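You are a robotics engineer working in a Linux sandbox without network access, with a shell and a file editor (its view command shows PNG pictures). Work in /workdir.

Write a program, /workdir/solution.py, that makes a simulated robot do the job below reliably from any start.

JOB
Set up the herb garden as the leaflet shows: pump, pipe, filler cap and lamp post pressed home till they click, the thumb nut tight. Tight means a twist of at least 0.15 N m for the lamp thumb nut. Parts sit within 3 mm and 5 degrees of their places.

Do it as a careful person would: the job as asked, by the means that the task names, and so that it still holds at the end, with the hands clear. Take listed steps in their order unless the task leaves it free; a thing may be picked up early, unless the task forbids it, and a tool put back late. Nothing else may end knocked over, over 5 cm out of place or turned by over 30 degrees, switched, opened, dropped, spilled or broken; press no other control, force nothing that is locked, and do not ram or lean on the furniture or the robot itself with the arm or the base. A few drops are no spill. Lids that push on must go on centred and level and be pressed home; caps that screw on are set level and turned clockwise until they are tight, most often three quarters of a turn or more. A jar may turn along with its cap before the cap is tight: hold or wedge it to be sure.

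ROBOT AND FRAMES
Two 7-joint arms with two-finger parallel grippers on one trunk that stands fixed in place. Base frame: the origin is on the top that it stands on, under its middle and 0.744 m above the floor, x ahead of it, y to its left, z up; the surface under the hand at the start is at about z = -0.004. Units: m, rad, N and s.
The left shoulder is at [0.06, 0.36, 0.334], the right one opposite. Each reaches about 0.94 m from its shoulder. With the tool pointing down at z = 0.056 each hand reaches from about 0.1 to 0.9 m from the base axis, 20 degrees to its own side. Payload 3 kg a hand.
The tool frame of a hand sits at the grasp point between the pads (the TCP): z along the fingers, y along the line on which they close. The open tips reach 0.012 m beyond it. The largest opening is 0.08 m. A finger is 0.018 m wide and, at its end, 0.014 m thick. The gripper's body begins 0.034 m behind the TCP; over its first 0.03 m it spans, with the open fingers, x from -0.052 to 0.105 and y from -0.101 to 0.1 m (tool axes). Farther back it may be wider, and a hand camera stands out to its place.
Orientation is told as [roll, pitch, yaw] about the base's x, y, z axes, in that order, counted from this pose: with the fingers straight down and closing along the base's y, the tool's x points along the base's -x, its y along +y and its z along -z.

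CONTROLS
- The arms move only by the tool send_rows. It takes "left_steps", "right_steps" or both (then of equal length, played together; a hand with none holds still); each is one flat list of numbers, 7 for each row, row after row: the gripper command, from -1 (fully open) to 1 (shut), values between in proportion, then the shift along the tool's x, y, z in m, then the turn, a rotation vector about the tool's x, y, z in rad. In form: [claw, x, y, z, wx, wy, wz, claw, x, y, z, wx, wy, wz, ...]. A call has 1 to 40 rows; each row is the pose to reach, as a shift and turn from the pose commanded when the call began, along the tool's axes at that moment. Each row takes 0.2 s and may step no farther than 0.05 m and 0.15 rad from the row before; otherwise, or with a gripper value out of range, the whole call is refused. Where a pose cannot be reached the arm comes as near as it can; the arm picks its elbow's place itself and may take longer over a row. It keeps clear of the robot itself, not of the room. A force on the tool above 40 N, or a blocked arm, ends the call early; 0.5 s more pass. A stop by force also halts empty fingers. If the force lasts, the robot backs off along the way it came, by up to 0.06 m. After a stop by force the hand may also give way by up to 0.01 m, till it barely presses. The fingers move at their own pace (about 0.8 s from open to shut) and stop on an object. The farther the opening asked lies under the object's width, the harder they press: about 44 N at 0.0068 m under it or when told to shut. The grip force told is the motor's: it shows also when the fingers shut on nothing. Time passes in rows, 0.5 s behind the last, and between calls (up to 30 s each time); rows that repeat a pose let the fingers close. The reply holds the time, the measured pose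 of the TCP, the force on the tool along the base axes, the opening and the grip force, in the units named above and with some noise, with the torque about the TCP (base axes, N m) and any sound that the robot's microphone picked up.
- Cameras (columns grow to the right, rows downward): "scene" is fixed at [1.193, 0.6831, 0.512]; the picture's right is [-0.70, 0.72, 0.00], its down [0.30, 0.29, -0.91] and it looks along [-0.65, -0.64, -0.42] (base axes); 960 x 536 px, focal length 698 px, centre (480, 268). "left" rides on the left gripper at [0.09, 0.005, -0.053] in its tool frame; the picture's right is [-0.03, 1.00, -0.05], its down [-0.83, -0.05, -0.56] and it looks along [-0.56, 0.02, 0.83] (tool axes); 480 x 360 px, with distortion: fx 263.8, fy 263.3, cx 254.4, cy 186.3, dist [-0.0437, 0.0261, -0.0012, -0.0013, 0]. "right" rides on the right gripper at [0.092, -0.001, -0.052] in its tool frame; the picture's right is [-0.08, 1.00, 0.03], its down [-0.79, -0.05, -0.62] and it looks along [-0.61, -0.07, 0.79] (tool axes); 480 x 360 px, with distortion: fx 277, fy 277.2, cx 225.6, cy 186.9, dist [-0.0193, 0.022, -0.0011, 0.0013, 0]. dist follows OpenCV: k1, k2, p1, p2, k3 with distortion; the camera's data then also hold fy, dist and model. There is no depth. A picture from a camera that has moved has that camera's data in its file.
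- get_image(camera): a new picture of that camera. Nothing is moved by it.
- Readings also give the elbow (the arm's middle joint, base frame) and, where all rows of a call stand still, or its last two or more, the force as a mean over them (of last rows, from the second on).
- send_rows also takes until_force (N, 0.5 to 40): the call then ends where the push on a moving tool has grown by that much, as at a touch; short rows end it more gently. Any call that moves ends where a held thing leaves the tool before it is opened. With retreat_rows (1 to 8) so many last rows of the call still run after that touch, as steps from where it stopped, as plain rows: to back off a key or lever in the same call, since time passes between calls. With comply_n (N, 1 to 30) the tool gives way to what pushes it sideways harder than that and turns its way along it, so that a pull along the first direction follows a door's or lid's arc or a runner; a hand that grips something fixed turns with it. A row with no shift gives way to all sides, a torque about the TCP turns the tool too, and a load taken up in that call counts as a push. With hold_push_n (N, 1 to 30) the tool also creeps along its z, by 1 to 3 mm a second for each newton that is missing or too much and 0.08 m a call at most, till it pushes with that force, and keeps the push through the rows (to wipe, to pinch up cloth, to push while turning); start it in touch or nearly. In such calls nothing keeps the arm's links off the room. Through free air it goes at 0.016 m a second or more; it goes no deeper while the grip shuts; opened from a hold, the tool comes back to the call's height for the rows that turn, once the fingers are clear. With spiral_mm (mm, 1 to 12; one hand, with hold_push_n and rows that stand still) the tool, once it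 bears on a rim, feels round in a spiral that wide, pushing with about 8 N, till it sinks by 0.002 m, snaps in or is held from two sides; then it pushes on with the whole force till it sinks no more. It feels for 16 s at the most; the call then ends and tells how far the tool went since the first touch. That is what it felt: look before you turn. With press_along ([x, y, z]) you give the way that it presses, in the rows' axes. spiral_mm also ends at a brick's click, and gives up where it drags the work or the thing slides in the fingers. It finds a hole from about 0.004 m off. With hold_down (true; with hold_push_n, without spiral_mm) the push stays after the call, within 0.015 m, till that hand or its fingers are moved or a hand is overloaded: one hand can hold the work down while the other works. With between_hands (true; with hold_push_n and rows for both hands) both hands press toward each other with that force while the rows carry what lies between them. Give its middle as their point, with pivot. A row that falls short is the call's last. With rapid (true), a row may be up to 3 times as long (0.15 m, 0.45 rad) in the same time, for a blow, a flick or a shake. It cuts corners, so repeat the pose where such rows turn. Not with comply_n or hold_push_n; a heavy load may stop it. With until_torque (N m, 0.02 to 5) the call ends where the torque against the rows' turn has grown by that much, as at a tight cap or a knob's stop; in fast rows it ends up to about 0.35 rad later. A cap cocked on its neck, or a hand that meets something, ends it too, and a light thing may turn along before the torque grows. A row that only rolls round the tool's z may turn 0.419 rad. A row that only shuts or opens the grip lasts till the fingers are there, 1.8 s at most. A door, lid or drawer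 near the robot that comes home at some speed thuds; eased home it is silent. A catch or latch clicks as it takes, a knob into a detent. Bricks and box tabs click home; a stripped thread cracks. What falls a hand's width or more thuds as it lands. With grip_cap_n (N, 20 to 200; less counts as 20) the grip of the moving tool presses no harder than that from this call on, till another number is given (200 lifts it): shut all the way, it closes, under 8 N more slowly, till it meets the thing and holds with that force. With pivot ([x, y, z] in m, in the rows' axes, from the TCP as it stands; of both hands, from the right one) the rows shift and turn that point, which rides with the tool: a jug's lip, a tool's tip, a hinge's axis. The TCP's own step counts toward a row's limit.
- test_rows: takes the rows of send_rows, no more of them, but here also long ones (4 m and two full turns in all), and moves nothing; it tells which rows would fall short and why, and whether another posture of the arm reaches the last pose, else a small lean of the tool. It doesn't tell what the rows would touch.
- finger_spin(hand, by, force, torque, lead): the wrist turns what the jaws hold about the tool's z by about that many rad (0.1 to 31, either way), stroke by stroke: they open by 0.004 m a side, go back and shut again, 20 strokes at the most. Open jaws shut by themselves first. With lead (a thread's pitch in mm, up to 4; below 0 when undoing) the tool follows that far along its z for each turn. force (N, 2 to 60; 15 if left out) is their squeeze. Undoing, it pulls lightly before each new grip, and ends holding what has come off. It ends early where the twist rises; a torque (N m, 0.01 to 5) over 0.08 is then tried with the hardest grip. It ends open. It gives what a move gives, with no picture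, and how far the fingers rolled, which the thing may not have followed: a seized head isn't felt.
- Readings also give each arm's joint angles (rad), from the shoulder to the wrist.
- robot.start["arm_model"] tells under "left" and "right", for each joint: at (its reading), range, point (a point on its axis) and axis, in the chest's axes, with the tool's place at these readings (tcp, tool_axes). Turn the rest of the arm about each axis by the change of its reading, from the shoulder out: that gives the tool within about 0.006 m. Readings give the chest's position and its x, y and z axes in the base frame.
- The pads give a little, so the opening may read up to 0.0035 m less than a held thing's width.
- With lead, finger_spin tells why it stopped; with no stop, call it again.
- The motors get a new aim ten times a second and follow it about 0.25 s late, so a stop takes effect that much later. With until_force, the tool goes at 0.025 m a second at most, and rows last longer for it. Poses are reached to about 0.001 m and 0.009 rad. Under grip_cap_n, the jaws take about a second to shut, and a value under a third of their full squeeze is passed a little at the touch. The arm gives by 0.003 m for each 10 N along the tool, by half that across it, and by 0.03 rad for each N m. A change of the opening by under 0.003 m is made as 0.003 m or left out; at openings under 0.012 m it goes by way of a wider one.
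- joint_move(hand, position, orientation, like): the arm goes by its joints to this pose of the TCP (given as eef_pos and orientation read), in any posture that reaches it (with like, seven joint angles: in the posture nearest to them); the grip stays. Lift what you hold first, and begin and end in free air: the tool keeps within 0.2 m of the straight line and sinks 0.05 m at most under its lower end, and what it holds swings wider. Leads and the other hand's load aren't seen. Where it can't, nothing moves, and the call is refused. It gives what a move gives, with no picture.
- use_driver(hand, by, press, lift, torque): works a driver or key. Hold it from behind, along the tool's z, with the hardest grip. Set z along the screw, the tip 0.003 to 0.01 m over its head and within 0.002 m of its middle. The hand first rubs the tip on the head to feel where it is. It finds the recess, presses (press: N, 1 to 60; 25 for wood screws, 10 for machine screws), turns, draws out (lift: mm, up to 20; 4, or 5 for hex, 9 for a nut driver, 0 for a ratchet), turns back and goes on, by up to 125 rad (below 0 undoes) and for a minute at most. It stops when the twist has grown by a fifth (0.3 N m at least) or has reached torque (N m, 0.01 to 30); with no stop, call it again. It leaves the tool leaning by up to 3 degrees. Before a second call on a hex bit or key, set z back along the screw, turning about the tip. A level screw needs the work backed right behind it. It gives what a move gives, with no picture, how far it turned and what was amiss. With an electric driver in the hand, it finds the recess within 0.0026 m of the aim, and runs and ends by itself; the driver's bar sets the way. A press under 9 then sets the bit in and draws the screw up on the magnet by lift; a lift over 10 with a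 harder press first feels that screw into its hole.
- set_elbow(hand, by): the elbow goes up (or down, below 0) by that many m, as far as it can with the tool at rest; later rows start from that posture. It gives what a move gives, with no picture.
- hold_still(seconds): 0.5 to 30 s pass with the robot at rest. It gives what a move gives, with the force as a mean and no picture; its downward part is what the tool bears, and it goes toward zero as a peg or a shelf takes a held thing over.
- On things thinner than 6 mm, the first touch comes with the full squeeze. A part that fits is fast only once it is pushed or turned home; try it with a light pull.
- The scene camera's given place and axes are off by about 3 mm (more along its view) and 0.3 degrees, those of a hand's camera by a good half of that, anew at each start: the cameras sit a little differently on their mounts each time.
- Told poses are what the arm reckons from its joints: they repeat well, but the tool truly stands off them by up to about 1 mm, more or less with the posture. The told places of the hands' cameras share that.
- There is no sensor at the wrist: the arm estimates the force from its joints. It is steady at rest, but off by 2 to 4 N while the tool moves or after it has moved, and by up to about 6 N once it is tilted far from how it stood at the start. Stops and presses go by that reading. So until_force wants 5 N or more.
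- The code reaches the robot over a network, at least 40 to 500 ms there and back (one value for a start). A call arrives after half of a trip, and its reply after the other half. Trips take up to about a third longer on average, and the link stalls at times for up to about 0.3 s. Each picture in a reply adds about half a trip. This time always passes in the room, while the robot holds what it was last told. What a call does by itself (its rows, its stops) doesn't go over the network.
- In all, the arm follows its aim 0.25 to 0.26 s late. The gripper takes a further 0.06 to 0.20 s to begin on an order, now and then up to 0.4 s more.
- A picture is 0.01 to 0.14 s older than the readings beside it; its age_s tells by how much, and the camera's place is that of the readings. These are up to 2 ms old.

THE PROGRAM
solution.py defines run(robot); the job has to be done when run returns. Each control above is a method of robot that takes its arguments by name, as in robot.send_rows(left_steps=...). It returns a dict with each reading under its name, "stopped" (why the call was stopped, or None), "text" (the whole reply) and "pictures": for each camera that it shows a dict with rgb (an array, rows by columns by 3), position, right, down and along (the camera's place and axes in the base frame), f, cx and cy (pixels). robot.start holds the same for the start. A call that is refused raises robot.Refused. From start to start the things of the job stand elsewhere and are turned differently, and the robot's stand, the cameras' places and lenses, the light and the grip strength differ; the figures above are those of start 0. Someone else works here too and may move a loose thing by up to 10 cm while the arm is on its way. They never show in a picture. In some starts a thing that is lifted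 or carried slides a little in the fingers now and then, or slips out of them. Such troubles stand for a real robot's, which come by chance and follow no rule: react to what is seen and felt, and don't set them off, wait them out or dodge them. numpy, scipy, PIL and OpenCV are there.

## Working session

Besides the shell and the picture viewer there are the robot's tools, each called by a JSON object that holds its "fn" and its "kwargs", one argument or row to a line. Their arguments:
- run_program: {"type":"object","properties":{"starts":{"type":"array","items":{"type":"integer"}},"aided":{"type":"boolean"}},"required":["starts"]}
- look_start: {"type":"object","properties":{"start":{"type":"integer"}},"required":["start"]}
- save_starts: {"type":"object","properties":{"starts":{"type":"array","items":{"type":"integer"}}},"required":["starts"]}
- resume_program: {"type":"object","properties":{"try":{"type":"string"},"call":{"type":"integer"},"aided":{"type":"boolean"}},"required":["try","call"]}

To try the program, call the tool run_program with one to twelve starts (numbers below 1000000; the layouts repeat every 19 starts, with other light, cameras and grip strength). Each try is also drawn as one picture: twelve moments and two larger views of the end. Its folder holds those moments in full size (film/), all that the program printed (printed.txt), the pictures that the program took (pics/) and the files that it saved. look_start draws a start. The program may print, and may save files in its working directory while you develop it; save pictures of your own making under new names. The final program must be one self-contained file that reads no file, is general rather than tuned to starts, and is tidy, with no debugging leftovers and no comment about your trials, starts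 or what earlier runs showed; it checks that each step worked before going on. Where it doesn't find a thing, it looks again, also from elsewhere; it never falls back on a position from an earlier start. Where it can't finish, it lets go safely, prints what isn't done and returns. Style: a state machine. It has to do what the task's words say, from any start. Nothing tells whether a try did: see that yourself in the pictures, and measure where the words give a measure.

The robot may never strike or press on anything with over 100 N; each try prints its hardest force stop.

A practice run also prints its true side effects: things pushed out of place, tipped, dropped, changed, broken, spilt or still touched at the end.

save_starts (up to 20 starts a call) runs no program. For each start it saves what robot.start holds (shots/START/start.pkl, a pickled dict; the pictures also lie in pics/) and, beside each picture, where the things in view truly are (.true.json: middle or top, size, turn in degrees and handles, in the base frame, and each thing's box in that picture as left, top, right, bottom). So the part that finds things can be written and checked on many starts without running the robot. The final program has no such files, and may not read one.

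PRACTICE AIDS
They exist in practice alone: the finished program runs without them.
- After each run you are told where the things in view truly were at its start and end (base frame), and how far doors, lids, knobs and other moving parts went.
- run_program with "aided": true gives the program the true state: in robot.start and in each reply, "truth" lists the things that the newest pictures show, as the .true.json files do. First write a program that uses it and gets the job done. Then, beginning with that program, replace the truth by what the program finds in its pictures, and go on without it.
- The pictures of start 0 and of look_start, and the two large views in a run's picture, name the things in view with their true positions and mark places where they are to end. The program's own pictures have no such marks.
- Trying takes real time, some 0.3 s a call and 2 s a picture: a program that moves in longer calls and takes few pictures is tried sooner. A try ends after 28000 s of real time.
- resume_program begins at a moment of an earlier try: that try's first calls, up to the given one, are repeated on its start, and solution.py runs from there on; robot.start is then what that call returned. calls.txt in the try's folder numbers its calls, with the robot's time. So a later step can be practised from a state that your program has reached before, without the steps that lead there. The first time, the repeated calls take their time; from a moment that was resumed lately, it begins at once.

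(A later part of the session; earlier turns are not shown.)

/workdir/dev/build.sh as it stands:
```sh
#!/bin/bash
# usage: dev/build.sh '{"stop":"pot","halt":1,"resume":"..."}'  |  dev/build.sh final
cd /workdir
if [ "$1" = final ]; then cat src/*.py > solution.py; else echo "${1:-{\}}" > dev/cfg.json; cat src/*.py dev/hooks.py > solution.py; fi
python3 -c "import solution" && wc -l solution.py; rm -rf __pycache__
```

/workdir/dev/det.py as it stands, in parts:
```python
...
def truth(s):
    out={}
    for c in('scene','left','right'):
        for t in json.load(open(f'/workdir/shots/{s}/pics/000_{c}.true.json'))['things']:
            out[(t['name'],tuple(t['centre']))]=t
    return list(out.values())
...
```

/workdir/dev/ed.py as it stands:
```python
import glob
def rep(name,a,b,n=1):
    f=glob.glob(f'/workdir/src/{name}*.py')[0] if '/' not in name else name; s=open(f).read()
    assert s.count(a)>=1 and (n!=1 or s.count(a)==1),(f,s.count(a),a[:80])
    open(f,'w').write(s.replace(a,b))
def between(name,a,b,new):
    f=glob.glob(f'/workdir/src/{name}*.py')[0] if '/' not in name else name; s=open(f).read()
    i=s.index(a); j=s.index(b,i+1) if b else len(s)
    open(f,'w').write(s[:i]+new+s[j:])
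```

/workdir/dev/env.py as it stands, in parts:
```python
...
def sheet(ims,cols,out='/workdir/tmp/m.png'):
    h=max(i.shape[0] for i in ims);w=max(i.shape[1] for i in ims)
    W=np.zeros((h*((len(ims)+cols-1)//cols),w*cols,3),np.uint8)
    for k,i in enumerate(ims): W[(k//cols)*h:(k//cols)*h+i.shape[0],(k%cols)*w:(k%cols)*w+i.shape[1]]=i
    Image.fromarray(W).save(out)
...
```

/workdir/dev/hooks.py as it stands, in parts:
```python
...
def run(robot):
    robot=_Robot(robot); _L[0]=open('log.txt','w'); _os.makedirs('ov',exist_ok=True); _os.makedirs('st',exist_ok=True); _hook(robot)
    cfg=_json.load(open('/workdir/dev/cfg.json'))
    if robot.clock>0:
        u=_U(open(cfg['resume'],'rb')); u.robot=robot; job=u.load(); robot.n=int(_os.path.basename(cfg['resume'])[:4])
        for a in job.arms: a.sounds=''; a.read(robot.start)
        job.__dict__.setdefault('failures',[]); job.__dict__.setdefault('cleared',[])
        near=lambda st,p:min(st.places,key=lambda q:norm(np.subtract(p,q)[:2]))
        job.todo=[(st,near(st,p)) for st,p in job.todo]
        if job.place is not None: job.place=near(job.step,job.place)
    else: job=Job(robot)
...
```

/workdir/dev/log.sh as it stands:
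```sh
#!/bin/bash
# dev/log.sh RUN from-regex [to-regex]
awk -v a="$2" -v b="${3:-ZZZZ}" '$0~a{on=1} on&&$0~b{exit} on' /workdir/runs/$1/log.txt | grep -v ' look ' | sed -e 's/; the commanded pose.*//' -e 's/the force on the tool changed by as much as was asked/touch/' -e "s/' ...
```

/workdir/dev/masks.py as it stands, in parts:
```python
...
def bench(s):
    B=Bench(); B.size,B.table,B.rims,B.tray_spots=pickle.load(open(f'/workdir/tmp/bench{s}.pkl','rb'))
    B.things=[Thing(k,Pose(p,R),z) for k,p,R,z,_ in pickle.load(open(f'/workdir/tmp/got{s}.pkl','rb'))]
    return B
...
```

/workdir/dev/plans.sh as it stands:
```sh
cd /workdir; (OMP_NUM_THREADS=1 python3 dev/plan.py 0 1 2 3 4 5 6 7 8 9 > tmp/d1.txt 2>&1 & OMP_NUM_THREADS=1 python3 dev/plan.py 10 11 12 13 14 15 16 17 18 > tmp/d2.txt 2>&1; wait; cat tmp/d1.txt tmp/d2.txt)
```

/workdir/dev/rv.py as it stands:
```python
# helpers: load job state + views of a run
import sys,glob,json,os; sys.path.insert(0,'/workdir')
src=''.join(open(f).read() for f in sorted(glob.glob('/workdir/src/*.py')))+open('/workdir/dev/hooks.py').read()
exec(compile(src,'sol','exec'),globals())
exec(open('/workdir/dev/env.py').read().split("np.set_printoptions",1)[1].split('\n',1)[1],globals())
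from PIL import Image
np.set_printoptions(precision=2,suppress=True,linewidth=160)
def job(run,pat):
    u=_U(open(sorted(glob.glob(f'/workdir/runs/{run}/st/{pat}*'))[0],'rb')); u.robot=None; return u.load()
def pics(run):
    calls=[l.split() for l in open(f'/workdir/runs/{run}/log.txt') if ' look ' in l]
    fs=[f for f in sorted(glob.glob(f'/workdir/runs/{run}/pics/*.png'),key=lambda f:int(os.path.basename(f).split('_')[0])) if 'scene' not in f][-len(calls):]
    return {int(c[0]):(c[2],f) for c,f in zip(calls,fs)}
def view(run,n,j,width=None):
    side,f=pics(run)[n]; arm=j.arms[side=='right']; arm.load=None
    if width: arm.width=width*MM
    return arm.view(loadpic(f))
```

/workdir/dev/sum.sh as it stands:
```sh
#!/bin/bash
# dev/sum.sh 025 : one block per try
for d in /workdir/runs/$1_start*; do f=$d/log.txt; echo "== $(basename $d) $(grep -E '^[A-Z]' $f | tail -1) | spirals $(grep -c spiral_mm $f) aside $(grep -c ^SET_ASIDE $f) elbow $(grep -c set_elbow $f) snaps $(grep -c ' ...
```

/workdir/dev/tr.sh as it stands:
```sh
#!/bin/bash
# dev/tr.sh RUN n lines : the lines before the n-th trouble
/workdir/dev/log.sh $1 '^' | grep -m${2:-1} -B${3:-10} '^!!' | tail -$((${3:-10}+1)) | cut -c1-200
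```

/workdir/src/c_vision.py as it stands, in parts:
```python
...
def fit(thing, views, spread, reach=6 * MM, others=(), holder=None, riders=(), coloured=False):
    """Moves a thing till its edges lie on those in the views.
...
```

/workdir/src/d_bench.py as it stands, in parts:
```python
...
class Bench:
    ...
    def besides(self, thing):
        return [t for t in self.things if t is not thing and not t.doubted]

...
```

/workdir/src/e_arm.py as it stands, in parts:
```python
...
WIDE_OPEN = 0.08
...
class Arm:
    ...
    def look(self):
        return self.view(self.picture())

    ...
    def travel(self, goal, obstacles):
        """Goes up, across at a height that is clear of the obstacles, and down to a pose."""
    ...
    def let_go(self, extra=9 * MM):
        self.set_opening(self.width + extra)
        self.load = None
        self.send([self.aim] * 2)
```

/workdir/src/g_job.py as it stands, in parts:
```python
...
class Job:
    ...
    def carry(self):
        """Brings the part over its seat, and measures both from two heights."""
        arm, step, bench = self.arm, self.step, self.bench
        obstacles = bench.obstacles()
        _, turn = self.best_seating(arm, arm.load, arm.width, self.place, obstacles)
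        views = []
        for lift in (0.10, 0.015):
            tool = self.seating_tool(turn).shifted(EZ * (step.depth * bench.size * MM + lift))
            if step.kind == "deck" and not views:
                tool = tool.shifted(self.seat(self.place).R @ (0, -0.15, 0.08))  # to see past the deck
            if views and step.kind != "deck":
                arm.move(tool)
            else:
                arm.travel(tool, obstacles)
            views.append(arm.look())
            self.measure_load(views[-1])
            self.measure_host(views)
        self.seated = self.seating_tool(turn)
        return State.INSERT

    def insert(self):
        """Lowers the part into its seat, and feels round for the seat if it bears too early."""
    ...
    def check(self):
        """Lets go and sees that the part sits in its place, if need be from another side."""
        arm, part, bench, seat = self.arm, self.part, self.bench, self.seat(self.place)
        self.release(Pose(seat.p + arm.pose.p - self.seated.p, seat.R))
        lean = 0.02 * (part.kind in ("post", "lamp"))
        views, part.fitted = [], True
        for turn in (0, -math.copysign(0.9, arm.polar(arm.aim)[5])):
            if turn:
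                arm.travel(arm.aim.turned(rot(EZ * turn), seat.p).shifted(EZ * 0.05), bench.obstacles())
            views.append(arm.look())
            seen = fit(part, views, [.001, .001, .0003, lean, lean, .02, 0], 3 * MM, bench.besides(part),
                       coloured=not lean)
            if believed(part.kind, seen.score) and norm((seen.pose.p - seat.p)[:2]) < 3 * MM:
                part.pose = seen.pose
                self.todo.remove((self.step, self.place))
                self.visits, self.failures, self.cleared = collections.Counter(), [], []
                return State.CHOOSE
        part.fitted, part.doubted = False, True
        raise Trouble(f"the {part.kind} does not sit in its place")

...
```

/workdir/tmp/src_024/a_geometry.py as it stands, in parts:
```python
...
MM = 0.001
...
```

View /workdir/tmp/m.png

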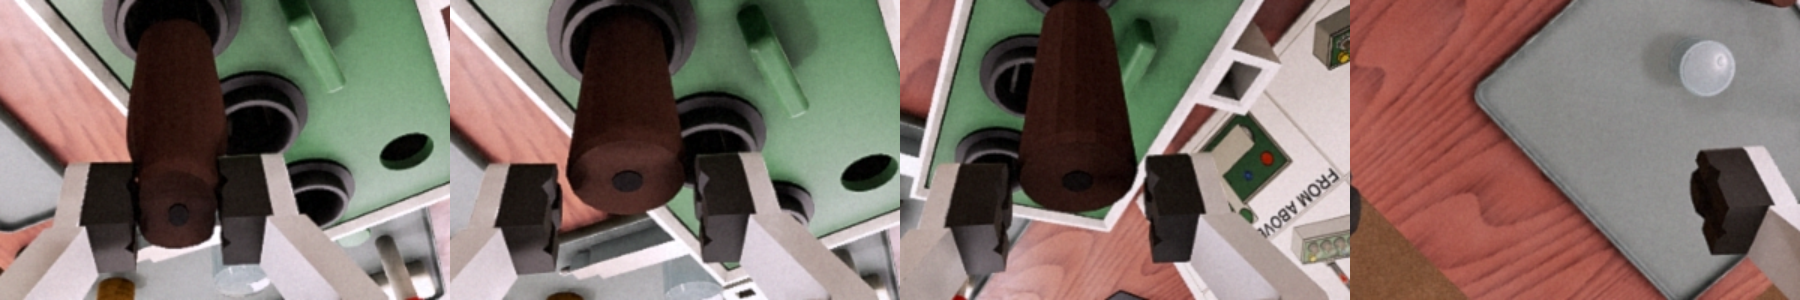

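{"fn": "resume_program", "kwargs": {
  "try": "025_start29",
  "call": 299,
  "aided": true
}}

```text
start 29: the program ran to its end; ended at 609 s after 3 calls; force stops 0; side effects: none; picture: runs/026_start29/film.png
truly, at the start (base frame, m): herb garden tank middle [0.435, -0.045, 0.04], turned 109.0 degrees; planting deck middle [0.611, -0.398, 0.016], turned 11.0 degrees; net pot middle [0.582, 0.291, 0.028], turned 9.0 degrees; seed plug middle [0.701, -0.197, 0.033]; sprouting dome middle [0.685, -0.264, 0.021], turned -56.0 degrees; net pot middle [0.467, -0.324, 0.028], turned 123.0 degrees; seed plug middle [0.596, -0.23, 0.033]; sprouting dome middle [0.553, -0.304, 0.021], turned 18.0 degrees; net pot middle [0.636, 0.044, 0.028], turned -156.0 degrees; seed plug middle [0.517, -0.228, 0.033]; sprouting dome middle [0.691, -0.111, 0.021], turned -9.0 degrees; net pot middle [0.654, 0.113, 0.028], turned -53.0 degrees; seed plug middle [0.474, -0.257, 0.033]; sprouting dome middle [0.691, -0.02, 0.021], turned -6.0 degrees; water gauge middle [0.651, 0.271, 0.041], turned -171.0 degrees; grow lamp middle [0.436, 0.316, 0.013], turned -164.0 degrees
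truly, at the end (base frame, m): herb garden tank middle [0.434, -0.045, 0.04], turned 108.0 degrees; planting deck middle [0.449, -0.04, 0.086], turned 108.0 degrees; net pot middle [0.439, 0.061, 0.063], turned -46.0 degrees; seed plug middle [0.701, -0.197, 0.033]; sprouting dome middle [0.493, 0.228, 0.022], turned -117.0 degrees; net pot middle [0.502, -0.127, 0.063], turned 142.0 degrees; seed plug middle [0.481, -0.064, 0.072]; sprouting dome middle [0.553, -0.304, 0.021], turned 18.0 degrees; net pot middle [0.481, -0.063, 0.063], turned 178.0 degrees; seed plug middle [0.517, -0.228, 0.033]; sprouting dome middle [0.691, -0.111, 0.021], turned -9.0 degrees; net pot middle [0.46, -0.002, 0.063], turned -110.0 degrees; seed plug middle [0.502, -0.127, 0.072]; sprouting dome middle [0.691, -0.02, 0.021], turned -6.0 degrees; water gauge middle [0.361, 0.265, 0.041], turned -171.0 degrees; grow lamp middle [0.436, 0.316, 0.013], turned -164.0 degrees
```

```bash
cd /workdir && cat > tmp/p.py <<'E'
import sys; sys.path.insert(0,'/workdir/dev')
from ed import *
rep('g','''            if turn:
                arm.travel(''','''            if turn:
                arm.let_go(WIDE_OPEN)
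                arm.travel(''')
rep('g','''        views, part.fitted = [], True
''','''        part.fitted = True
''')
rep('g','''            views.append(arm.look())
            seen = fit(part, views, [.001, .001, .0003, lean, lean, .02, 0], 3 * MM, bench.besides(part),
                       coloured=not lean)''','''            seen = fit(part, [arm.look()], [.001, .001, .0003, lean, lean, .02, 0], 3 * MM,
                       bench.besides(part), coloured=not lean)''')
E
python3 tmp/p.py; dev/build.sh '{"halt":4}'
```

```text
1892 solution.py
```

{"fn": "run_program", "kwargs": {
  "starts": [38,39,43,34],
  "aided": true
}}

```text
start 38: the program ran to its end; ended at 884 s after 467 calls; force stops 0; side effects: none; picture: runs/027_start38/film.png
truly, at the start (base frame, m): herb garden tank middle [0.446, 0.04, 0.038], turned -81.0 degrees; planting deck middle [0.511, -0.348, 0.015], turned 2.0 degrees; net pot middle [0.627, -0.209, 0.026], turned -99.0 degrees; seed plug middle [0.609, -0.155, 0.031]; sprouting dome middle [0.636, -0.078, 0.02], turned 59.0 degrees; net pot middle [0.461, -0.245, 0.026], turned -8.0 degrees; seed plug middle [0.522, -0.171, 0.031]; sprouting dome middle [0.383, -0.233, 0.019], turned 83.0 degrees; net pot middle [0.56, -0.22, 0.026], turned 150.0 degrees; seed plug middle [0.48, -0.154, 0.031]; sprouting dome middle [0.642, -0.015, 0.02], turned 128.0 degrees; net pot middle [0.68, 0.13, 0.026], turned -18.0 degrees; seed plug middle [0.239, -0.25, 0.027]; sprouting dome middle [0.659, 0.055, 0.02], turned -171.0 degrees; water gauge middle [0.684, 0.265, 0.039], turned -168.0 degrees; grow lamp middle [0.5, 0.406, 0.011], turned 177.0 degrees
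truly, at the end (base frame, m): herb garden tank middle [0.446, 0.04, 0.038], turned -81.0 degrees; planting deck middle [0.43, 0.037, 0.085], turned -82.0 degrees; net pot middle [0.402, 0.065, 0.062], turned 0.0 degrees; seed plug middle [0.402, 0.065, 0.071]; sprouting dome middle [0.412, 0.001, 0.099], turned 68.0 degrees; net pot middle [0.422, -0.065, 0.062], turned 75.0 degrees; seed plug middle [0.412, 0.0, 0.071]; sprouting dome middle [0.422, -0.064, 0.099], turned 103.0 degrees; net pot middle [0.412, 0.0, 0.062], turned -176.0 degrees; seed plug middle [0.393, 0.132, 0.071]; sprouting dome middle [0.403, 0.066, 0.099], turned 137.0 degrees; net pot middle [0.392, 0.132, 0.062], turned -86.0 degrees; seed plug middle [0.422, -0.065, 0.071]; sprouting dome middle [0.393, 0.131, 0.099], turned -177.0 degrees; water gauge middle [0.448, 0.153, 0.056], turned -129.0 degrees; grow lamp middle [0.456, 0.042, 0.23], turned -82.0 degrees

start 39: the program ran to its end; ended at 971 s after 501 calls; force stops 0; side effects: none; picture: runs/027_start39/film.png
truly, at the start (base frame, m): herb garden tank middle [0.443, -0.021, 0.039], turned 84.0 degrees; planting deck middle [0.485, -0.399, 0.016], turned -10.0 degrees; net pot middle [0.555, -0.297, 0.027], turned 43.0 degrees; seed plug middle [0.455, -0.23, 0.033]; sprouting dome middle [0.614, -0.317, 0.021], turned -177.0 degrees; net pot middle [0.629, -0.086, 0.027], turned 68.0 degrees; seed plug middle [0.612, -0.252, 0.033]; sprouting dome middle [0.594, -0.145, 0.021], turned -58.0 degrees; net pot middle [0.641, -0.024, 0.027], turned 29.0 degrees; seed plug middle [0.503, -0.243, 0.033]; sprouting dome middle [0.465, -0.294, 0.021], turned 172.0 degrees; net pot middle [0.637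, 0.048, 0.027], turned -5.0 degrees; seed plug middle [0.301, -0.187, 0.029]; sprouting dome middle [0.301, -0.258, 0.017], turned -86.0 degrees; water gauge middle [0.716, 0.138, 0.04], turned 2.0 degrees; grow lamp middle [0.56, 0.331, 0.013], turned 167.0 degrees
truly, at the end (base frame, m): herb garden tank middle [0.443, -0.021, 0.039], turned 84.0 degrees; planting deck middle [0.459, -0.022, 0.086], turned 84.0 degrees; net pot middle [0.472, -0.123, 0.063], turned 23.0 degrees; seed plug middle [0.486, 0.008, 0.072]; sprouting dome middle [0.472, -0.124, 0.1], turned -154.0 degrees; net pot middle [0.479, -0.058, 0.063], turned 137.0 degrees; seed plug middle [0.472, -0.123, 0.072]; sprouting dome middle [0.493, 0.074, 0.1], turned -124.0 degrees; net pot middle [0.486, 0.008, 0.063], turned -7.0 degrees; seed plug middle [0.479, -0.058, 0.072]; sprouting dome middle [0.479, -0.058, 0.1], turned -151.0 degrees; net pot middle [0.493, 0.074, 0.063], turned -70.0 degrees; seed plug middle [0.492, 0.074, 0.072]; sprouting dome middle [0.486, 0.007, 0.1], turned -92.0 degrees; water gauge middle [0.414, -0.131, 0.058], turned -80.0 degrees; grow lamp middle [0.433, -0.018, 0.231], turned 86.0 degrees

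start 43: the program ran to its end; ended at 451 s after 216 calls; force stops 0; side effects: hg pot0 is still touched; picture: runs/027_start43/film.png
truly, at the start (base frame, m): herb garden tank middle [0.414, -0.008, 0.033], turned 125.0 degrees; planting deck middle [0.55, -0.378, 0.011], turned 8.0 degrees; net pot middle [0.415, -0.293, 0.022], turned -42.0 degrees; seed plug middle [0.567, -0.207, 0.027]; sprouting dome middle [0.645, -0.269, 0.016], turned -6.0 degrees; net pot middle [0.612, -0.034, 0.022], turned -2.0 degrees; seed plug middle [0.603, 0.251, 0.027]; sprouting dome middle [0.557, -0.272, 0.016], turned -80.0 degrees; net pot middle [0.484, -0.28, 0.022], turned 122.0 degrees; seed plug middle [0.476, -0.195, 0.027]; sprouting dome middle [0.609, 0.038, 0.016], turned 3.0 degrees; net pot middle [0.61, 0.123, 0.022], turned 70.0 degrees; seed plug middle [0.244, -0.273, 0.023]; sprouting dome middle [0.619, -0.094, 0.016], turned 95.0 degrees; water gauge middle [0.612, -0.177, 0.034], turned 160.0 degrees; grow lamp middle [0.379, 0.346, 0.008], turned -166.0 degrees
truly, at the end (base frame, m): herb garden tank middle [0.414, -0.008, 0.033], turned 125.0 degrees; planting deck middle [0.428, 0.0, 0.077], turned 125.0 degrees; net pot middle [0.463, -0.012, 0.194], turned -53.0 degrees; seed plug middle [0.567, -0.207, 0.027]; sprouting dome middle [0.645, -0.269, 0.016], turned -6.0 degrees; net pot middle [0.612, -0.034, 0.022], turned -2.0 degrees; seed plug middle [0.603, 0.251, 0.027]; sprouting dome middle [0.557, -0.272, 0.016], turned -80.0 degrees; net pot middle [0.493, -0.311, 0.022], turned 107.0 degrees; seed plug middle [0.476, -0.195, 0.027]; sprouting dome middle [0.609, 0.038, 0.016], turned 3.0 degrees; net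 pot middle [0.61, 0.123, 0.022], turned 70.0 degrees; seed plug middle [0.244, -0.273, 0.023]; sprouting dome middle [0.619, -0.094, 0.016], turned 95.0 degrees; water gauge middle [0.612, -0.177, 0.034], turned 160.0 degrees; grow lamp middle [0.379, 0.346, 0.008], turned -166.0 degrees
carry: the tank is not where it was
carry: the tank is not where it was
carry: the tank is not where it was
carry: the tank is not where it was

start 34: the program ran to its end; ended at 1060 s after 546 calls; force stops 0; side effects: none; picture: runs/027_start34/film.png
truly, at the start (base frame, m): herb garden tank middle [0.488, 0.015, 0.039], turned 99.0 degrees; planting deck middle [0.658, -0.329, 0.016], turned 11.0 degrees; net pot middle [0.685, -0.223, 0.027], turned 8.0 degrees; seed plug middle [0.725, -0.149, 0.032]; sprouting dome middle [0.744, -0.201, 0.02], turned -75.0 degrees; net pot middle [0.668, 0.04, 0.027], turned 6.0 degrees; seed plug middle [0.625, 0.284, 0.032]; sprouting dome middle [0.672, -0.032, 0.02], turned -99.0 degrees; net pot middle [0.652, 0.11, 0.027], turned -70.0 degrees; seed plug middle [0.607, -0.164, 0.032]; sprouting dome middle [0.612, -0.221, 0.02], turned 136.0 degrees; net pot middle [0.611, 0.177, 0.027], turned -17.0 degrees; seed plug middle [0.498, -0.18, 0.032]; sprouting dome middle [0.452, -0.274, 0.016], turned 137.0 degrees; water gauge middle [0.644, -0.149, 0.04], turned 156.0 degrees; grow lamp middle [0.433, 0.39, 0.012], turned -46.0 degrees
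truly, at the end (base frame, m): herb garden tank middle [0.488, 0.015, 0.039], turned 99.0 degrees; planting deck middle [0.504, 0.016, 0.085], turned 99.0 degrees; net pot middle [0.543, -0.079, 0.062], turned 3.0 degrees; seed plug middle [0.523, 0.052, 0.072]; sprouting dome middle [0.522, 0.052, 0.1], turned -22.0 degrees; net pot middle [0.533, -0.013, 0.062], turned 45.0 degrees; seed plug middle [0.512, 0.119, 0.072]; sprouting dome middle [0.512, 0.119, 0.1], turned -15.0 degrees; net pot middle [0.523, 0.052, 0.062], turned -136.0 degrees; seed plug middle [0.533, -0.012, 0.072]; sprouting dome middle [0.534, -0.013, 0.1], turned -170.0 degrees; net pot middle [0.512, 0.118, 0.062], turned 7.0 degrees; seed plug middle [0.543, -0.079, 0.072]; sprouting dome middle [0.544, -0.079, 0.1], turned 146.0 degrees; water gauge middle [0.488, -0.1, 0.057], turned 105.0 degrees; grow lamp middle [0.478, 0.014, 0.231], turned 100.0 degrees
insert: the pot did not go into its seat
```

```bash
cd /workdir; dev/sum.sh 027 3; dev/tr.sh 027_start43 1 6; dev/log.sh 027_start43 'CHECK deck' 'GRASP pot' | grep -v ' t[0-9]* [LR] n'; echo; dev/tr.sh 027_start34 1 30 | cut -c1-150; for s in 38 39 34; do dev/log.sh 027_start$s 'TIGHTEN' | grep -E 'spin|fit' | cut -c1-190; done
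```

```text
== 027_start34 FINISH - call 545 t1056 wall2549 | spirals 0 aside 2 elbow 0 snaps 4
    SURVEY pump 0     size 1.051 table -3.1 missing {} (0.6,0.1,-0.0) (0.3,0.6,-1.9)
    INSERT pot 146 !! TROUBLE the pot did not go into its seat
    SURVEY pot 154     size 1.051 table -3.1 missing {'pot': 1} (0.6,0.1,-0.0) (0.3,0.6,-1.9)
== 027_start38 FINISH - call 466 t880 wall2038 | spirals 0 aside 0 elbow 0 snaps 4
    SURVEY pump 0     size 1.050 table -4.0 missing {} (0.2,-0.5,-1.7) (2.0,1.1,-2.5)
== 027_start39 FINISH - call 500 t966 wall2354 | spirals 1 aside 1 elbow 5 snaps 5
    SURVEY pump 0     size 1.048 table -2.4 missing {} (0.9,-0.7,-3.9) (0.5,-0.5,0.6)
== 027_start43 CARRY pot call 214 t446 wall809 | spirals 3 aside 1 elbow 0 snaps 2
    SURVEY pump 0     size 0.988 table -6.9 missing {} (0.6,0.9,-1.7) (-0.6,0.7,2.5)
    CARRY pot 116 !! TROUBLE the tank is not where it was
    SURVEY pot 122     size 0.988 table -6.9 missing {'pot': 1} (0.6,0.9,-1.7) (-0.6,0.7,2.5)
  116 t271 R n4  p(483.0,-280.7,101.5) F(1,-1,-2) w36.8 g18
CARRY pot call 116 t271 wall469
  117 t275 R n13  p(463.5,-11.2,221.4) F(0,-0,-1) w36.8 g17
    fit load pot s0.58 d(0,0.1,0.3) a(0,0,0) -> p(464.3,-11.6,167.0) tilt0.2
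    fit host tank s0.42 d(0.3,-1.1,0.9) a(0,0,-0.1) -> p(428.3,-1.4,-5.2)
    fit host tank s0.42 d(0.3,-1.1,0.9) a(0,0,-0.1) -> p(428.3,-1.4,-5.2)
!! TROUBLE the tank is not where it was
CHECK deck call 103 t247 wall437
    fit check deck s0.82 d(0.1,0.7,1.2) a(0,0,0.4) -> p(427.7,1.1,62.3)
CHOOSE pot call 106 t250 wall442
APPROACH pot call 106 t250 wall445
    fit settle pot s0.82 d(0.5,-0.8,0) a(0,0,0) -> p(483.9,-280.4,-3.0)
    fit settle pot s0.80 d(-0.1,-0.1,0.3) a(0,0,0) -> p(483.7,-280.5,-2.7)

    fit check pot s0.67 d(-0.5,1.0,0) a(0,0,0) -> p(510.5,119.1,34.9)
CHOOSE pot call 131 t223 wall350
APPROACH pot call 131 t223 wall352
  132 t230 L n14  p(441.5,579.8,308.8) F(0,1,-0) w45.8 g0.1
  134 t234 R n13  p(684.5,-222.9,208.1) F(-1,-1,-1) w60.6 g0
    fit settle pot s0.83 d(0.8,-0.4,0) a(0,0,0) -> p(685.9,-223.6,1.0)
  137 t237 R n7  p(684.9,-223.0,107.7) F(-1,-1,-1) w53.4 g0
    fit settle pot s0.77 d(0,0,0.4) a(0,0,0) -> p(685.9,-223.5,1.3)
GRASP pot call 138 t237 wall368
    choice right cost1.2 carry w39.7 open54 gc0.0 tool(685.9,-223.5,58.5) polar(0.21,0.64,0.06,0.00,0.00,0.05)
  139 t238 R n3  p(685.4,-223.1,93.2) F(-0,-0,-2) w53.4 g0.1
  140 t241 R n9 {uf: 6} p(685.8,-223.8,58.6) F(-2,-1,-0) w53.4 g0
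  141 t242 R n2 {grip_cap_n: 20} p(685.8,-223.8,58.7) F(-2,-1,-0) w39.4 g19
  142 t244 R n4  p(685.5,-223.2,108.7) F(-1,-1,-2) w39.4 g19
CARRY pot call 142 t244 wall378
  143 t246 R n11  p(541.2,-78.4,234.1) F(0,-2,-2) w39.4 g19
    fit load pot s0.43 d(0,0.2,-0.2) a(0,0,0) -> p(541.3,-78.1,176.7) tilt0.1
    fit load pot s0.61 d(-1.7,0.2,1.0) a(0,-0.4,0) -> p(542.5,-76.4,175.6) tilt0.5
    fit host tank s0.89 d(0.5,-0.3,1.7) a(0,0,0.2) -> p(504.2,16.6,-2.5)
    fit host deck s0.77 d(-0.1,0,0) a(0,0,0.1) -> p(503.7,16.4,72.3)
  145 t248 R n5  p(541.5,-79.7,152.0) F(-1,-1,-1) w39.4 g19
    fit load pot s0.53 d(0,0.1,0) a(0,0,0) -> p(542.4,-78.4,93.5) tilt0.1
    fit host tank s0.87 d(0.1,-0.1,0) a(0,0,0) -> p(504.2,16.5,-2.4)
    fit host deck s0.78 d(0,-0.1,0) a(0,0,0) -> p(503.8,16.2,72.4)
INSERT pot call 146 t248 wall389
    seated(541.8,-80.0,95.4) polar(0.53,0.56,0.10,-0.00,0.01,-0.37) seat(542.7,-78.3,37.0)
  147 t250 R n3  p(541.5,-79.8,141.6) F(-0,-1,-0) w39.4 g18
  148 t252 R n8 {uf: 6} p(542.3,-79.6,131.2) F(0,-0,0) w39.4 g18
  149 t255 R n10 {uf: 6} p(542.4,-79.9,102.4) F(-1,-2,-1) w39.4 g19
  150 t257 R n9 {uf: 6} p(542.8,-79.5,94.0) F(1,-1,4) w39.7 g19
!! TROUBLE the pot did not go into its seat
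  460 t804 Lfinger_spin n0 {by: 25, torque: 0.25, lead: 1.25} p(512.0,49.6,258.6) F(-2,-1,1) w45.2 g0 >> fingers rolled: 17.977 strokes: 7
  462 t877 Lfinger_spin n0 {by: np.float64(21.961150964197483), torque: 0.25, lead: 1.25} p(512.7,49.9,255.4) F(-2,-1,1) w45.6 g0.2 >> fingers rolled: 15.115 strokes: 7 stopped: the twist at
    fit check nut s0.57 d(-0.5,0.2,0.1) a(0,0,0) -> p(512.2,49.7,240.9)
  492 t873 Lfinger_spin n0 {by: 25, torque: 0.25, lead: 1.25} p(376.0,-13.8,259.2) F(2,1,-1) w45.4 g0 >> fingers rolled: 18.151 strokes: 7
  494 t937 Lfinger_spin n0 {by: 25, torque: 0.25, lead: 1.25} p(376.2,-14.0,255.6) F(1,2,-1) w45.4 g0 >> fingers rolled: 15.708 strokes: 6
  496 t963 Lfinger_spin n0 {by: np.float64(11.545800992058215), torque: 0.25, lead: 1.25} p(375.7,-14.5,255.3) F(1,2,-2) w45.8 g0.2 >> fingers rolled: 1.501 strokes: 3 stopped: the twist at 
    fit check nut s0.63 d(0.2,1.0,0) a(0,0,0) -> p(376.0,-13.4,242.4)
  535 t924 Lfinger_spin n0 {by: 25, torque: 0.25, lead: 1.25} p(421.6,4.1,261.6) F(-1,0,1) w44.7 g0.1 >> fingers rolled: 18.326 strokes: 7
  537 t987 Lfinger_spin n0 {by: 25, torque: 0.25, lead: 1.25} p(421.7,4.2,257.2) F(-1,1,1) w44.7 g0.1 >> fingers rolled: 15.708 strokes: 6
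  539 t1037 Lfinger_spin n0 {by: np.float64(9.875751271265507), torque: 0.25, lead: 1.25} p(421.7,4.4,254.8) F(-0,2,-0) w44.7 g0 >> fingers rolled: 9.879 strokes: 5
  541 t1053 Lfinger_spin n0 {by: 4.0, torque: 0.25, lead: 1.25} p(421.8,4.1,254.7) F(-0,2,0) w44.7 g0.1 >> fingers rolled: 0.733 strokes: 2 stopped: the twist at the wrist rose to the torque
    fit check nut s0.54 d(-0.1,-1.3,0.2) a(0,0,0) -> p(421.7,2.9,240.1)
```

```bash
cd /workdir && cat >> dev/rv.py <<'E'
def ov(run,name,size=(600,450)): return cv2.resize(np.array(Image.open(sorted(glob.glob(f'/workdir/runs/{run}/ov/{name}*'))[-1])),size,interpolation=cv2.INTER_AREA)
def pic(run,n,size=(480,360)):
    P=pics(run); return cv2.resize(np.array(Image.open(P[min(k for k in P if k>=n)][1]).convert('RGB')),size)
def film(run,k=-1,box=(260,60,860,510)): return np.array(Image.open(sorted(glob.glob(f'/workdir/runs/{run}/film/*.png'))[k]).convert('RGB').crop(box))
E
cat > tmp/t2.py <<'E'
import sys; sys.path.insert(0,'/workdir/dev')
from rv import *
sheet([ov('027_start43','0118_tank',(720,540)),ov('027_start34','0144_potb',(720,540)),film('027_start39'),film('027_start34')],2)
E
python3 tmp/t2.py; grep -B12 -A3 'heard: snap' runs/027_start39/log.txt | grep -E 'snap|^[A-Z]' | cut -c1-150
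```

```text
INSERT pump call 37 t80 wall140
PRESS pump call 40 t85 wall146
  41 t88 L n22 {'until_force': 22} p(419.9,-77.6,62.1) F(1,1,-3) w8.7 g37 >> heard: snap stopped in row 10 (left hand): the force on the tool changed 
CHECK pump call 41 t88 wall150
INSERT pipe call 84 t166 wall265
PRESS pipe call 89 t180 wall294
  90 t182 R n22 {'until_force': 22} p(420.8,-77.1,91.7) F(-2,1,1) w11.2 g37 >> heard: snap, pop stopped in row 10 (right hand): the force on the tool 
CHECK pipe call 90 t182 wall300
  91 t184 R n2  p(421.4,-78.1,91.8) F(-1,1,0) w17.3 g0 >> heard: snap
INSERT cap call 386 t639 wall1369
PRESS cap call 389 t644 wall1397
  390 t647 L n22 {'until_force': 22} p(436.5,81.8,92.3) F(2,3,-2) w34.8 g37 >> heard: snap stopped in row 11 (left hand): the force on the tool change
CHECK cap call 390 t647 wall1419
INSERT post call 443 t733 wall1607
PRESS post call 447 t741 wall1641
  448 t744 R n21 {'until_force': 22} p(375.8,-12.9,233.1) F(-2,-2,2) w14.8 g38 >> heard: snap stopped in row 10 (right hand): the force on the tool ch
CHECK post call 448 t744 wall1660
```

View /workdir/tmp/m.png

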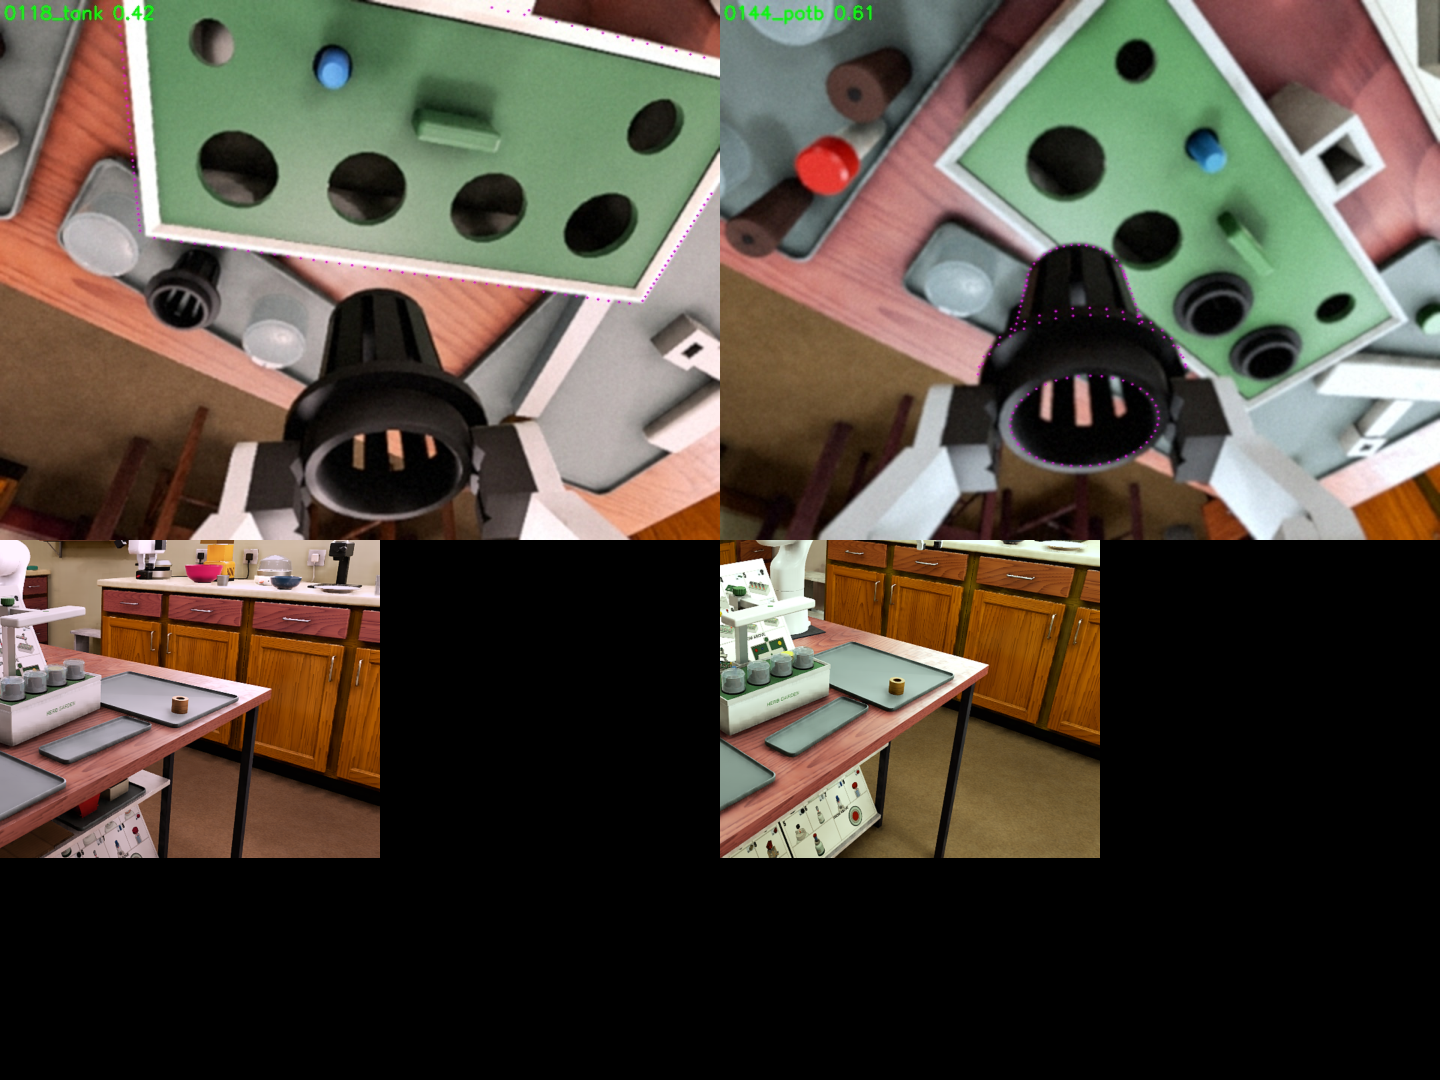

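```bash
cd /workdir && dev/log.sh 027_start39 'CARRY pipe' 'CHOOSE deck' | cut -c1-150; dev/log.sh 027_start43 'CARRY pump' 'CHOOSE pot' | grep -E 'fit (host|load|check|hand)|spiral|seated|touch|^C' | cut -c1-150; python3 - <<'E'
import json
for l in open('/workdir/runs/027_start43/truth.jsonl'):
    n,t=json.loads(l)
    if n>116: print(n,[x for x in t if 'tank' in x['name'] or 'deck' in x['name']]); break
E
```

```text
CARRY pipe call 80 t160 wall253
  81 t163 R n15  p(419.9,-77.6,202.3) F(-0,1,0) w11.2 g37
    fit load pipe s0.70 d(0,-0.1,0.3) a(0,0,0) -> p(419.4,-76.8,159.0) tilt0.2
    fit host tank s0.90 d(-0.8,1.5,0.3) a(0,0,0.4) -> p(458.6,-21.2,-2.0)
    fit host pump s0.68 d(0.1,-0.2,0) a(0,0,-0.1) -> p(419.6,-76.0,7.2)
  83 t166 R n5  p(419.2,-75.6,118.8) F(-1,0,0) w11.2 g37
    fit load pipe s0.67 d(0,0,0.1) a(0,0,0) -> p(419.0,-75.6,75.2) tilt0.2
    fit host tank s0.82 d(-0.2,-0.1,-0.3) a(0,0,0) -> p(458.4,-21.3,-2.3)
    fit host pump s0.67 d(0.3,-0.3,0) a(0,0,-0.1) -> p(419.7,-76.4,6.9)
INSERT pipe call 84 t166 wall265
    seated(419.8,-76.5,92.9) polar(0.67,0.46,0.09,0.00,0.00,1.59) seat(419.7,-76.4,49.4)
  85 t168 R n3  p(420.2,-76.0,107.6) F(-0,1,1) w11.2 g37
  86 t170 R n8 {uf: 6} p(420.4,-76.1,101.3) F(-1,1,1) w11.2 g37 >> stopped in row 8: touch
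  87 t177 R n5 {hold_push_n: 8, spiral_mm: 4} p(421.8,-78.0,94.0) F(-0,1,0) w11.2 g37 >> went: [0.0017, -0.002, 0.0002] stopped in row 5: it sank and 
  88 t178 Rjoint_move n0  p(421.8,-78.1,94.0) F(-1,1,-0) w11.2 g37
  89 t180 R n5 {uf: 6} p(421.5,-76.9,93.4) F(-1,1,3) w11.2 g37 >> stopped in row 5: touch
PRESS pipe call 89 t180 wall294
  90 t182 R n22 {uf: 22} p(420.8,-77.1,91.7) F(-2,1,1) w11.2 g37 >> heard: snap, pop stopped in row 10: touch
CHECK pipe call 90 t182 wall300
  91 t184 R n2  p(421.4,-78.1,91.8) F(-1,1,0) w17.3 g0 >> heard: snap
  92 t185 R n4  p(421.0,-77.5,142.7) F(-0,2,-0) w17.3 g0
    fit check pipe s0.75 d(-1.2,-0.1,0.2) a(0,0,0) -> p(419.4,-77.1,48.4)
CARRY pump call 33 t81 wall129
    fit load pump s0.63 d(-0.2,0,-0.6) a(0,0,0.3) -> p(431.6,-62.9,114.0) tilt0.2
    fit load pump s0.81 d(-1.2,0.1,-0.2) a(0,0.3,-0.3) -> p(431.0,-63.3,113.7) tilt0.5
    fit host tank s0.88 d(1.3,0.7,-0.5) a(0,0,0) -> p(427.3,1.1,-5.8)
    fit load pump s0.78 d(0,0,-0.1) a(0,0,-0.1) -> p(433.4,-62.1,27.9)
    fit host tank s0.87 d(-0.2,-0.3,-0.5) a(0,0,-0.2) -> p(427.1,0.7,-6.3)
    seated(433.2,-62.4,54.2) polar(-0.85,0.56,0.05,-0.01,0.00,-0.91) seat(433.0,-62.5,1.2)
  40 t95 L n7 {uf: 6} p(433.0,-62.6,56.6) F(-2,-1,1) w8.1 g31 >> stopped in row 4: touch
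  41 t98 L n22 {uf: 22} p(432.4,-63.1,55.2) F(-2,-1,0) w8.3 g31 >> heard: snap stopped in row 10: touch
CHECK pump call 41 t98 wall152
    fit check pump s0.78 d(0.5,0.5,-0.2) a(0,0,0) -> p(432.8,-62.8,2.0)
CHOOSE pipe call 44 t102 wall156
    fit hand_over pipe s0.55 d(0.3,0.7,0.6) a(0,-0.6,-0.2) -> p(520.2,9.7,331.5) tilt47.9
    fit hand_over pipe s0.58 d(-0.3,-0.1,0.4) a(0,-0.3,-0.3) -> p(520.1,9.1,331.5) tilt47.7
CARRY pipe call 66 t148 wall220
    fit load pipe s0.69 d(0,0.1,0) a(0,0,0) -> p(432.6,-63.0,151.5) tilt0.2
    fit host tank s0.90 d(-0.4,0.3,-0.1) a(0,0,0.4) -> p(426.6,1.1,-6.4)
    fit host pump s0.62 d(0.2,0.1,0) a(0,0,-0.1) -> p(433.0,-62.2,1.9)
    fit load pipe s0.68 d(0,-0.1,0) a(0,0,0) -> p(432.4,-62.4,66.1) tilt0.2
    fit host tank s0.85 d(-0.2,-0.3,-0.4) a(0,0,0) -> p(426.4,0.8,-6.8)
    fit host pump s0.63 d(0,0.1,0) a(0,0,-0.1) -> p(432.8,-62.4,1.5)
    seated(432.6,-62.6,82.6) polar(0.67,0.48,0.08,0.00,0.00,2.30) seat(432.8,-62.4,41.6)
  72 t160 R n8 {uf: 6} p(432.6,-62.5,91.4) F(-0,-1,-1) w10.6 g31 >> stopped in row 7: touch
  73 t169 R n5 {hold_push_n: 8, spiral_mm: 4} p(435.5,-62.3,83.6) F(-0,1,1) w10.6 g32 >> went: [0.0025, 0.0001, -0.0004] stopped in row 5: it sank and
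  75 t172 R n5 {uf: 6} p(435.2,-62.2,83.7) F(-0,0,-1) w10.6 g30 >> stopped in row 3: touch
  76 t175 R n22 {uf: 22} p(435.2,-61.5,83.6) F(-2,-1,2) w10.6 g31 >> stopped in row 12: touch
  77 t179 R n26 {uf: 30} p(435.5,-61.6,82.6) F(-0,-0,3) w10.8 g31 >> stopped in row 15: touch
  78 t187 R n5 {hold_push_n: 30, spiral_mm: 4} p(432.3,-63.3,81.0) F(-2,0,2) w10.8 g31 >> went: [-0.0033, -0.002, -0.0015] heard: snap stopped in row 
CHECK pipe call 79 t188 wall299
    fit check pipe s0.67 d(-0.7,-0.4,0.1) a(0,0,0) -> p(431.7,-63.5,40.1)
CHOOSE deck call 82 t192 wall305
CARRY deck call 92 t209 wall330
    fit load deck s0.78 d(0,0.3,0) a(0,0,0) -> p(549.4,87.8,262.5) tilt0.2
    fit host tank s0.76 d(1.4,-0.8,0.1) a(0,0,-0.1) -> p(427.9,-0.1,-6.6)
    fit host tank s0.76 d(1.4,-0.8,0.1) a(0,0,-0.1) -> p(427.9,-0.1,-6.6)
    fit load deck s0.76 d(0,0,-0.1) a(0,0,0) -> p(427.9,0.2,97.6) tilt0.2
    fit host tank s0.78 d(0,-0.1,0.5) a(0,0,-0.4) -> p(428.0,-0.3,-6.1)
    fit host tank s0.78 d(0,-0.1,0.5) a(0,0,-0.4) -> p(428.0,-0.3,-6.1)
    seated(414.3,-10.1,85.3) polar(0.78,0.50,0.09,0.00,-0.00,0.61) seat(428.0,-0.3,63.7)
  100 t226 R n9 {uf: 6} p(413.9,-9.9,91.4) F(-1,3,-3) w9.1 g31 >> stopped in row 3: touch
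  101 t244 R n5 {hold_push_n: 8, spiral_mm: 4} p(414.0,-9.4,82.8) F(-13,-3,7) w9.2 g30 >> went: [0.0001, 0.0003, -0.0021]
  103 t247 R n2 {uf: 6} p(414.0,-9.5,82.8) F(-1,-0,-1) w9.1 g30 >> stopped in row 2: touch
CHECK deck call 103 t247 wall437
    fit check deck s0.82 d(0.1,0.7,1.2) a(0,0,0.4) -> p(427.7,1.1,62.3)
118 [{'name': 'herb garden tank', 'centre': [0.414, -0.008, 0.033], 'size': [0.278, 0.157, 0.079], 'yaw': 125.0, 'tilt': 0, 'foot_top_z': [-0.006, 0.073]}, {'name': 'planting deck', 'centre': [0.428, 0.0, 0.077], 'size': [0.264, 0.113, 0.028], 'yaw': 125.0, 'tilt': 0, 'foot_top_z': [0.063, 0.091]}]
```

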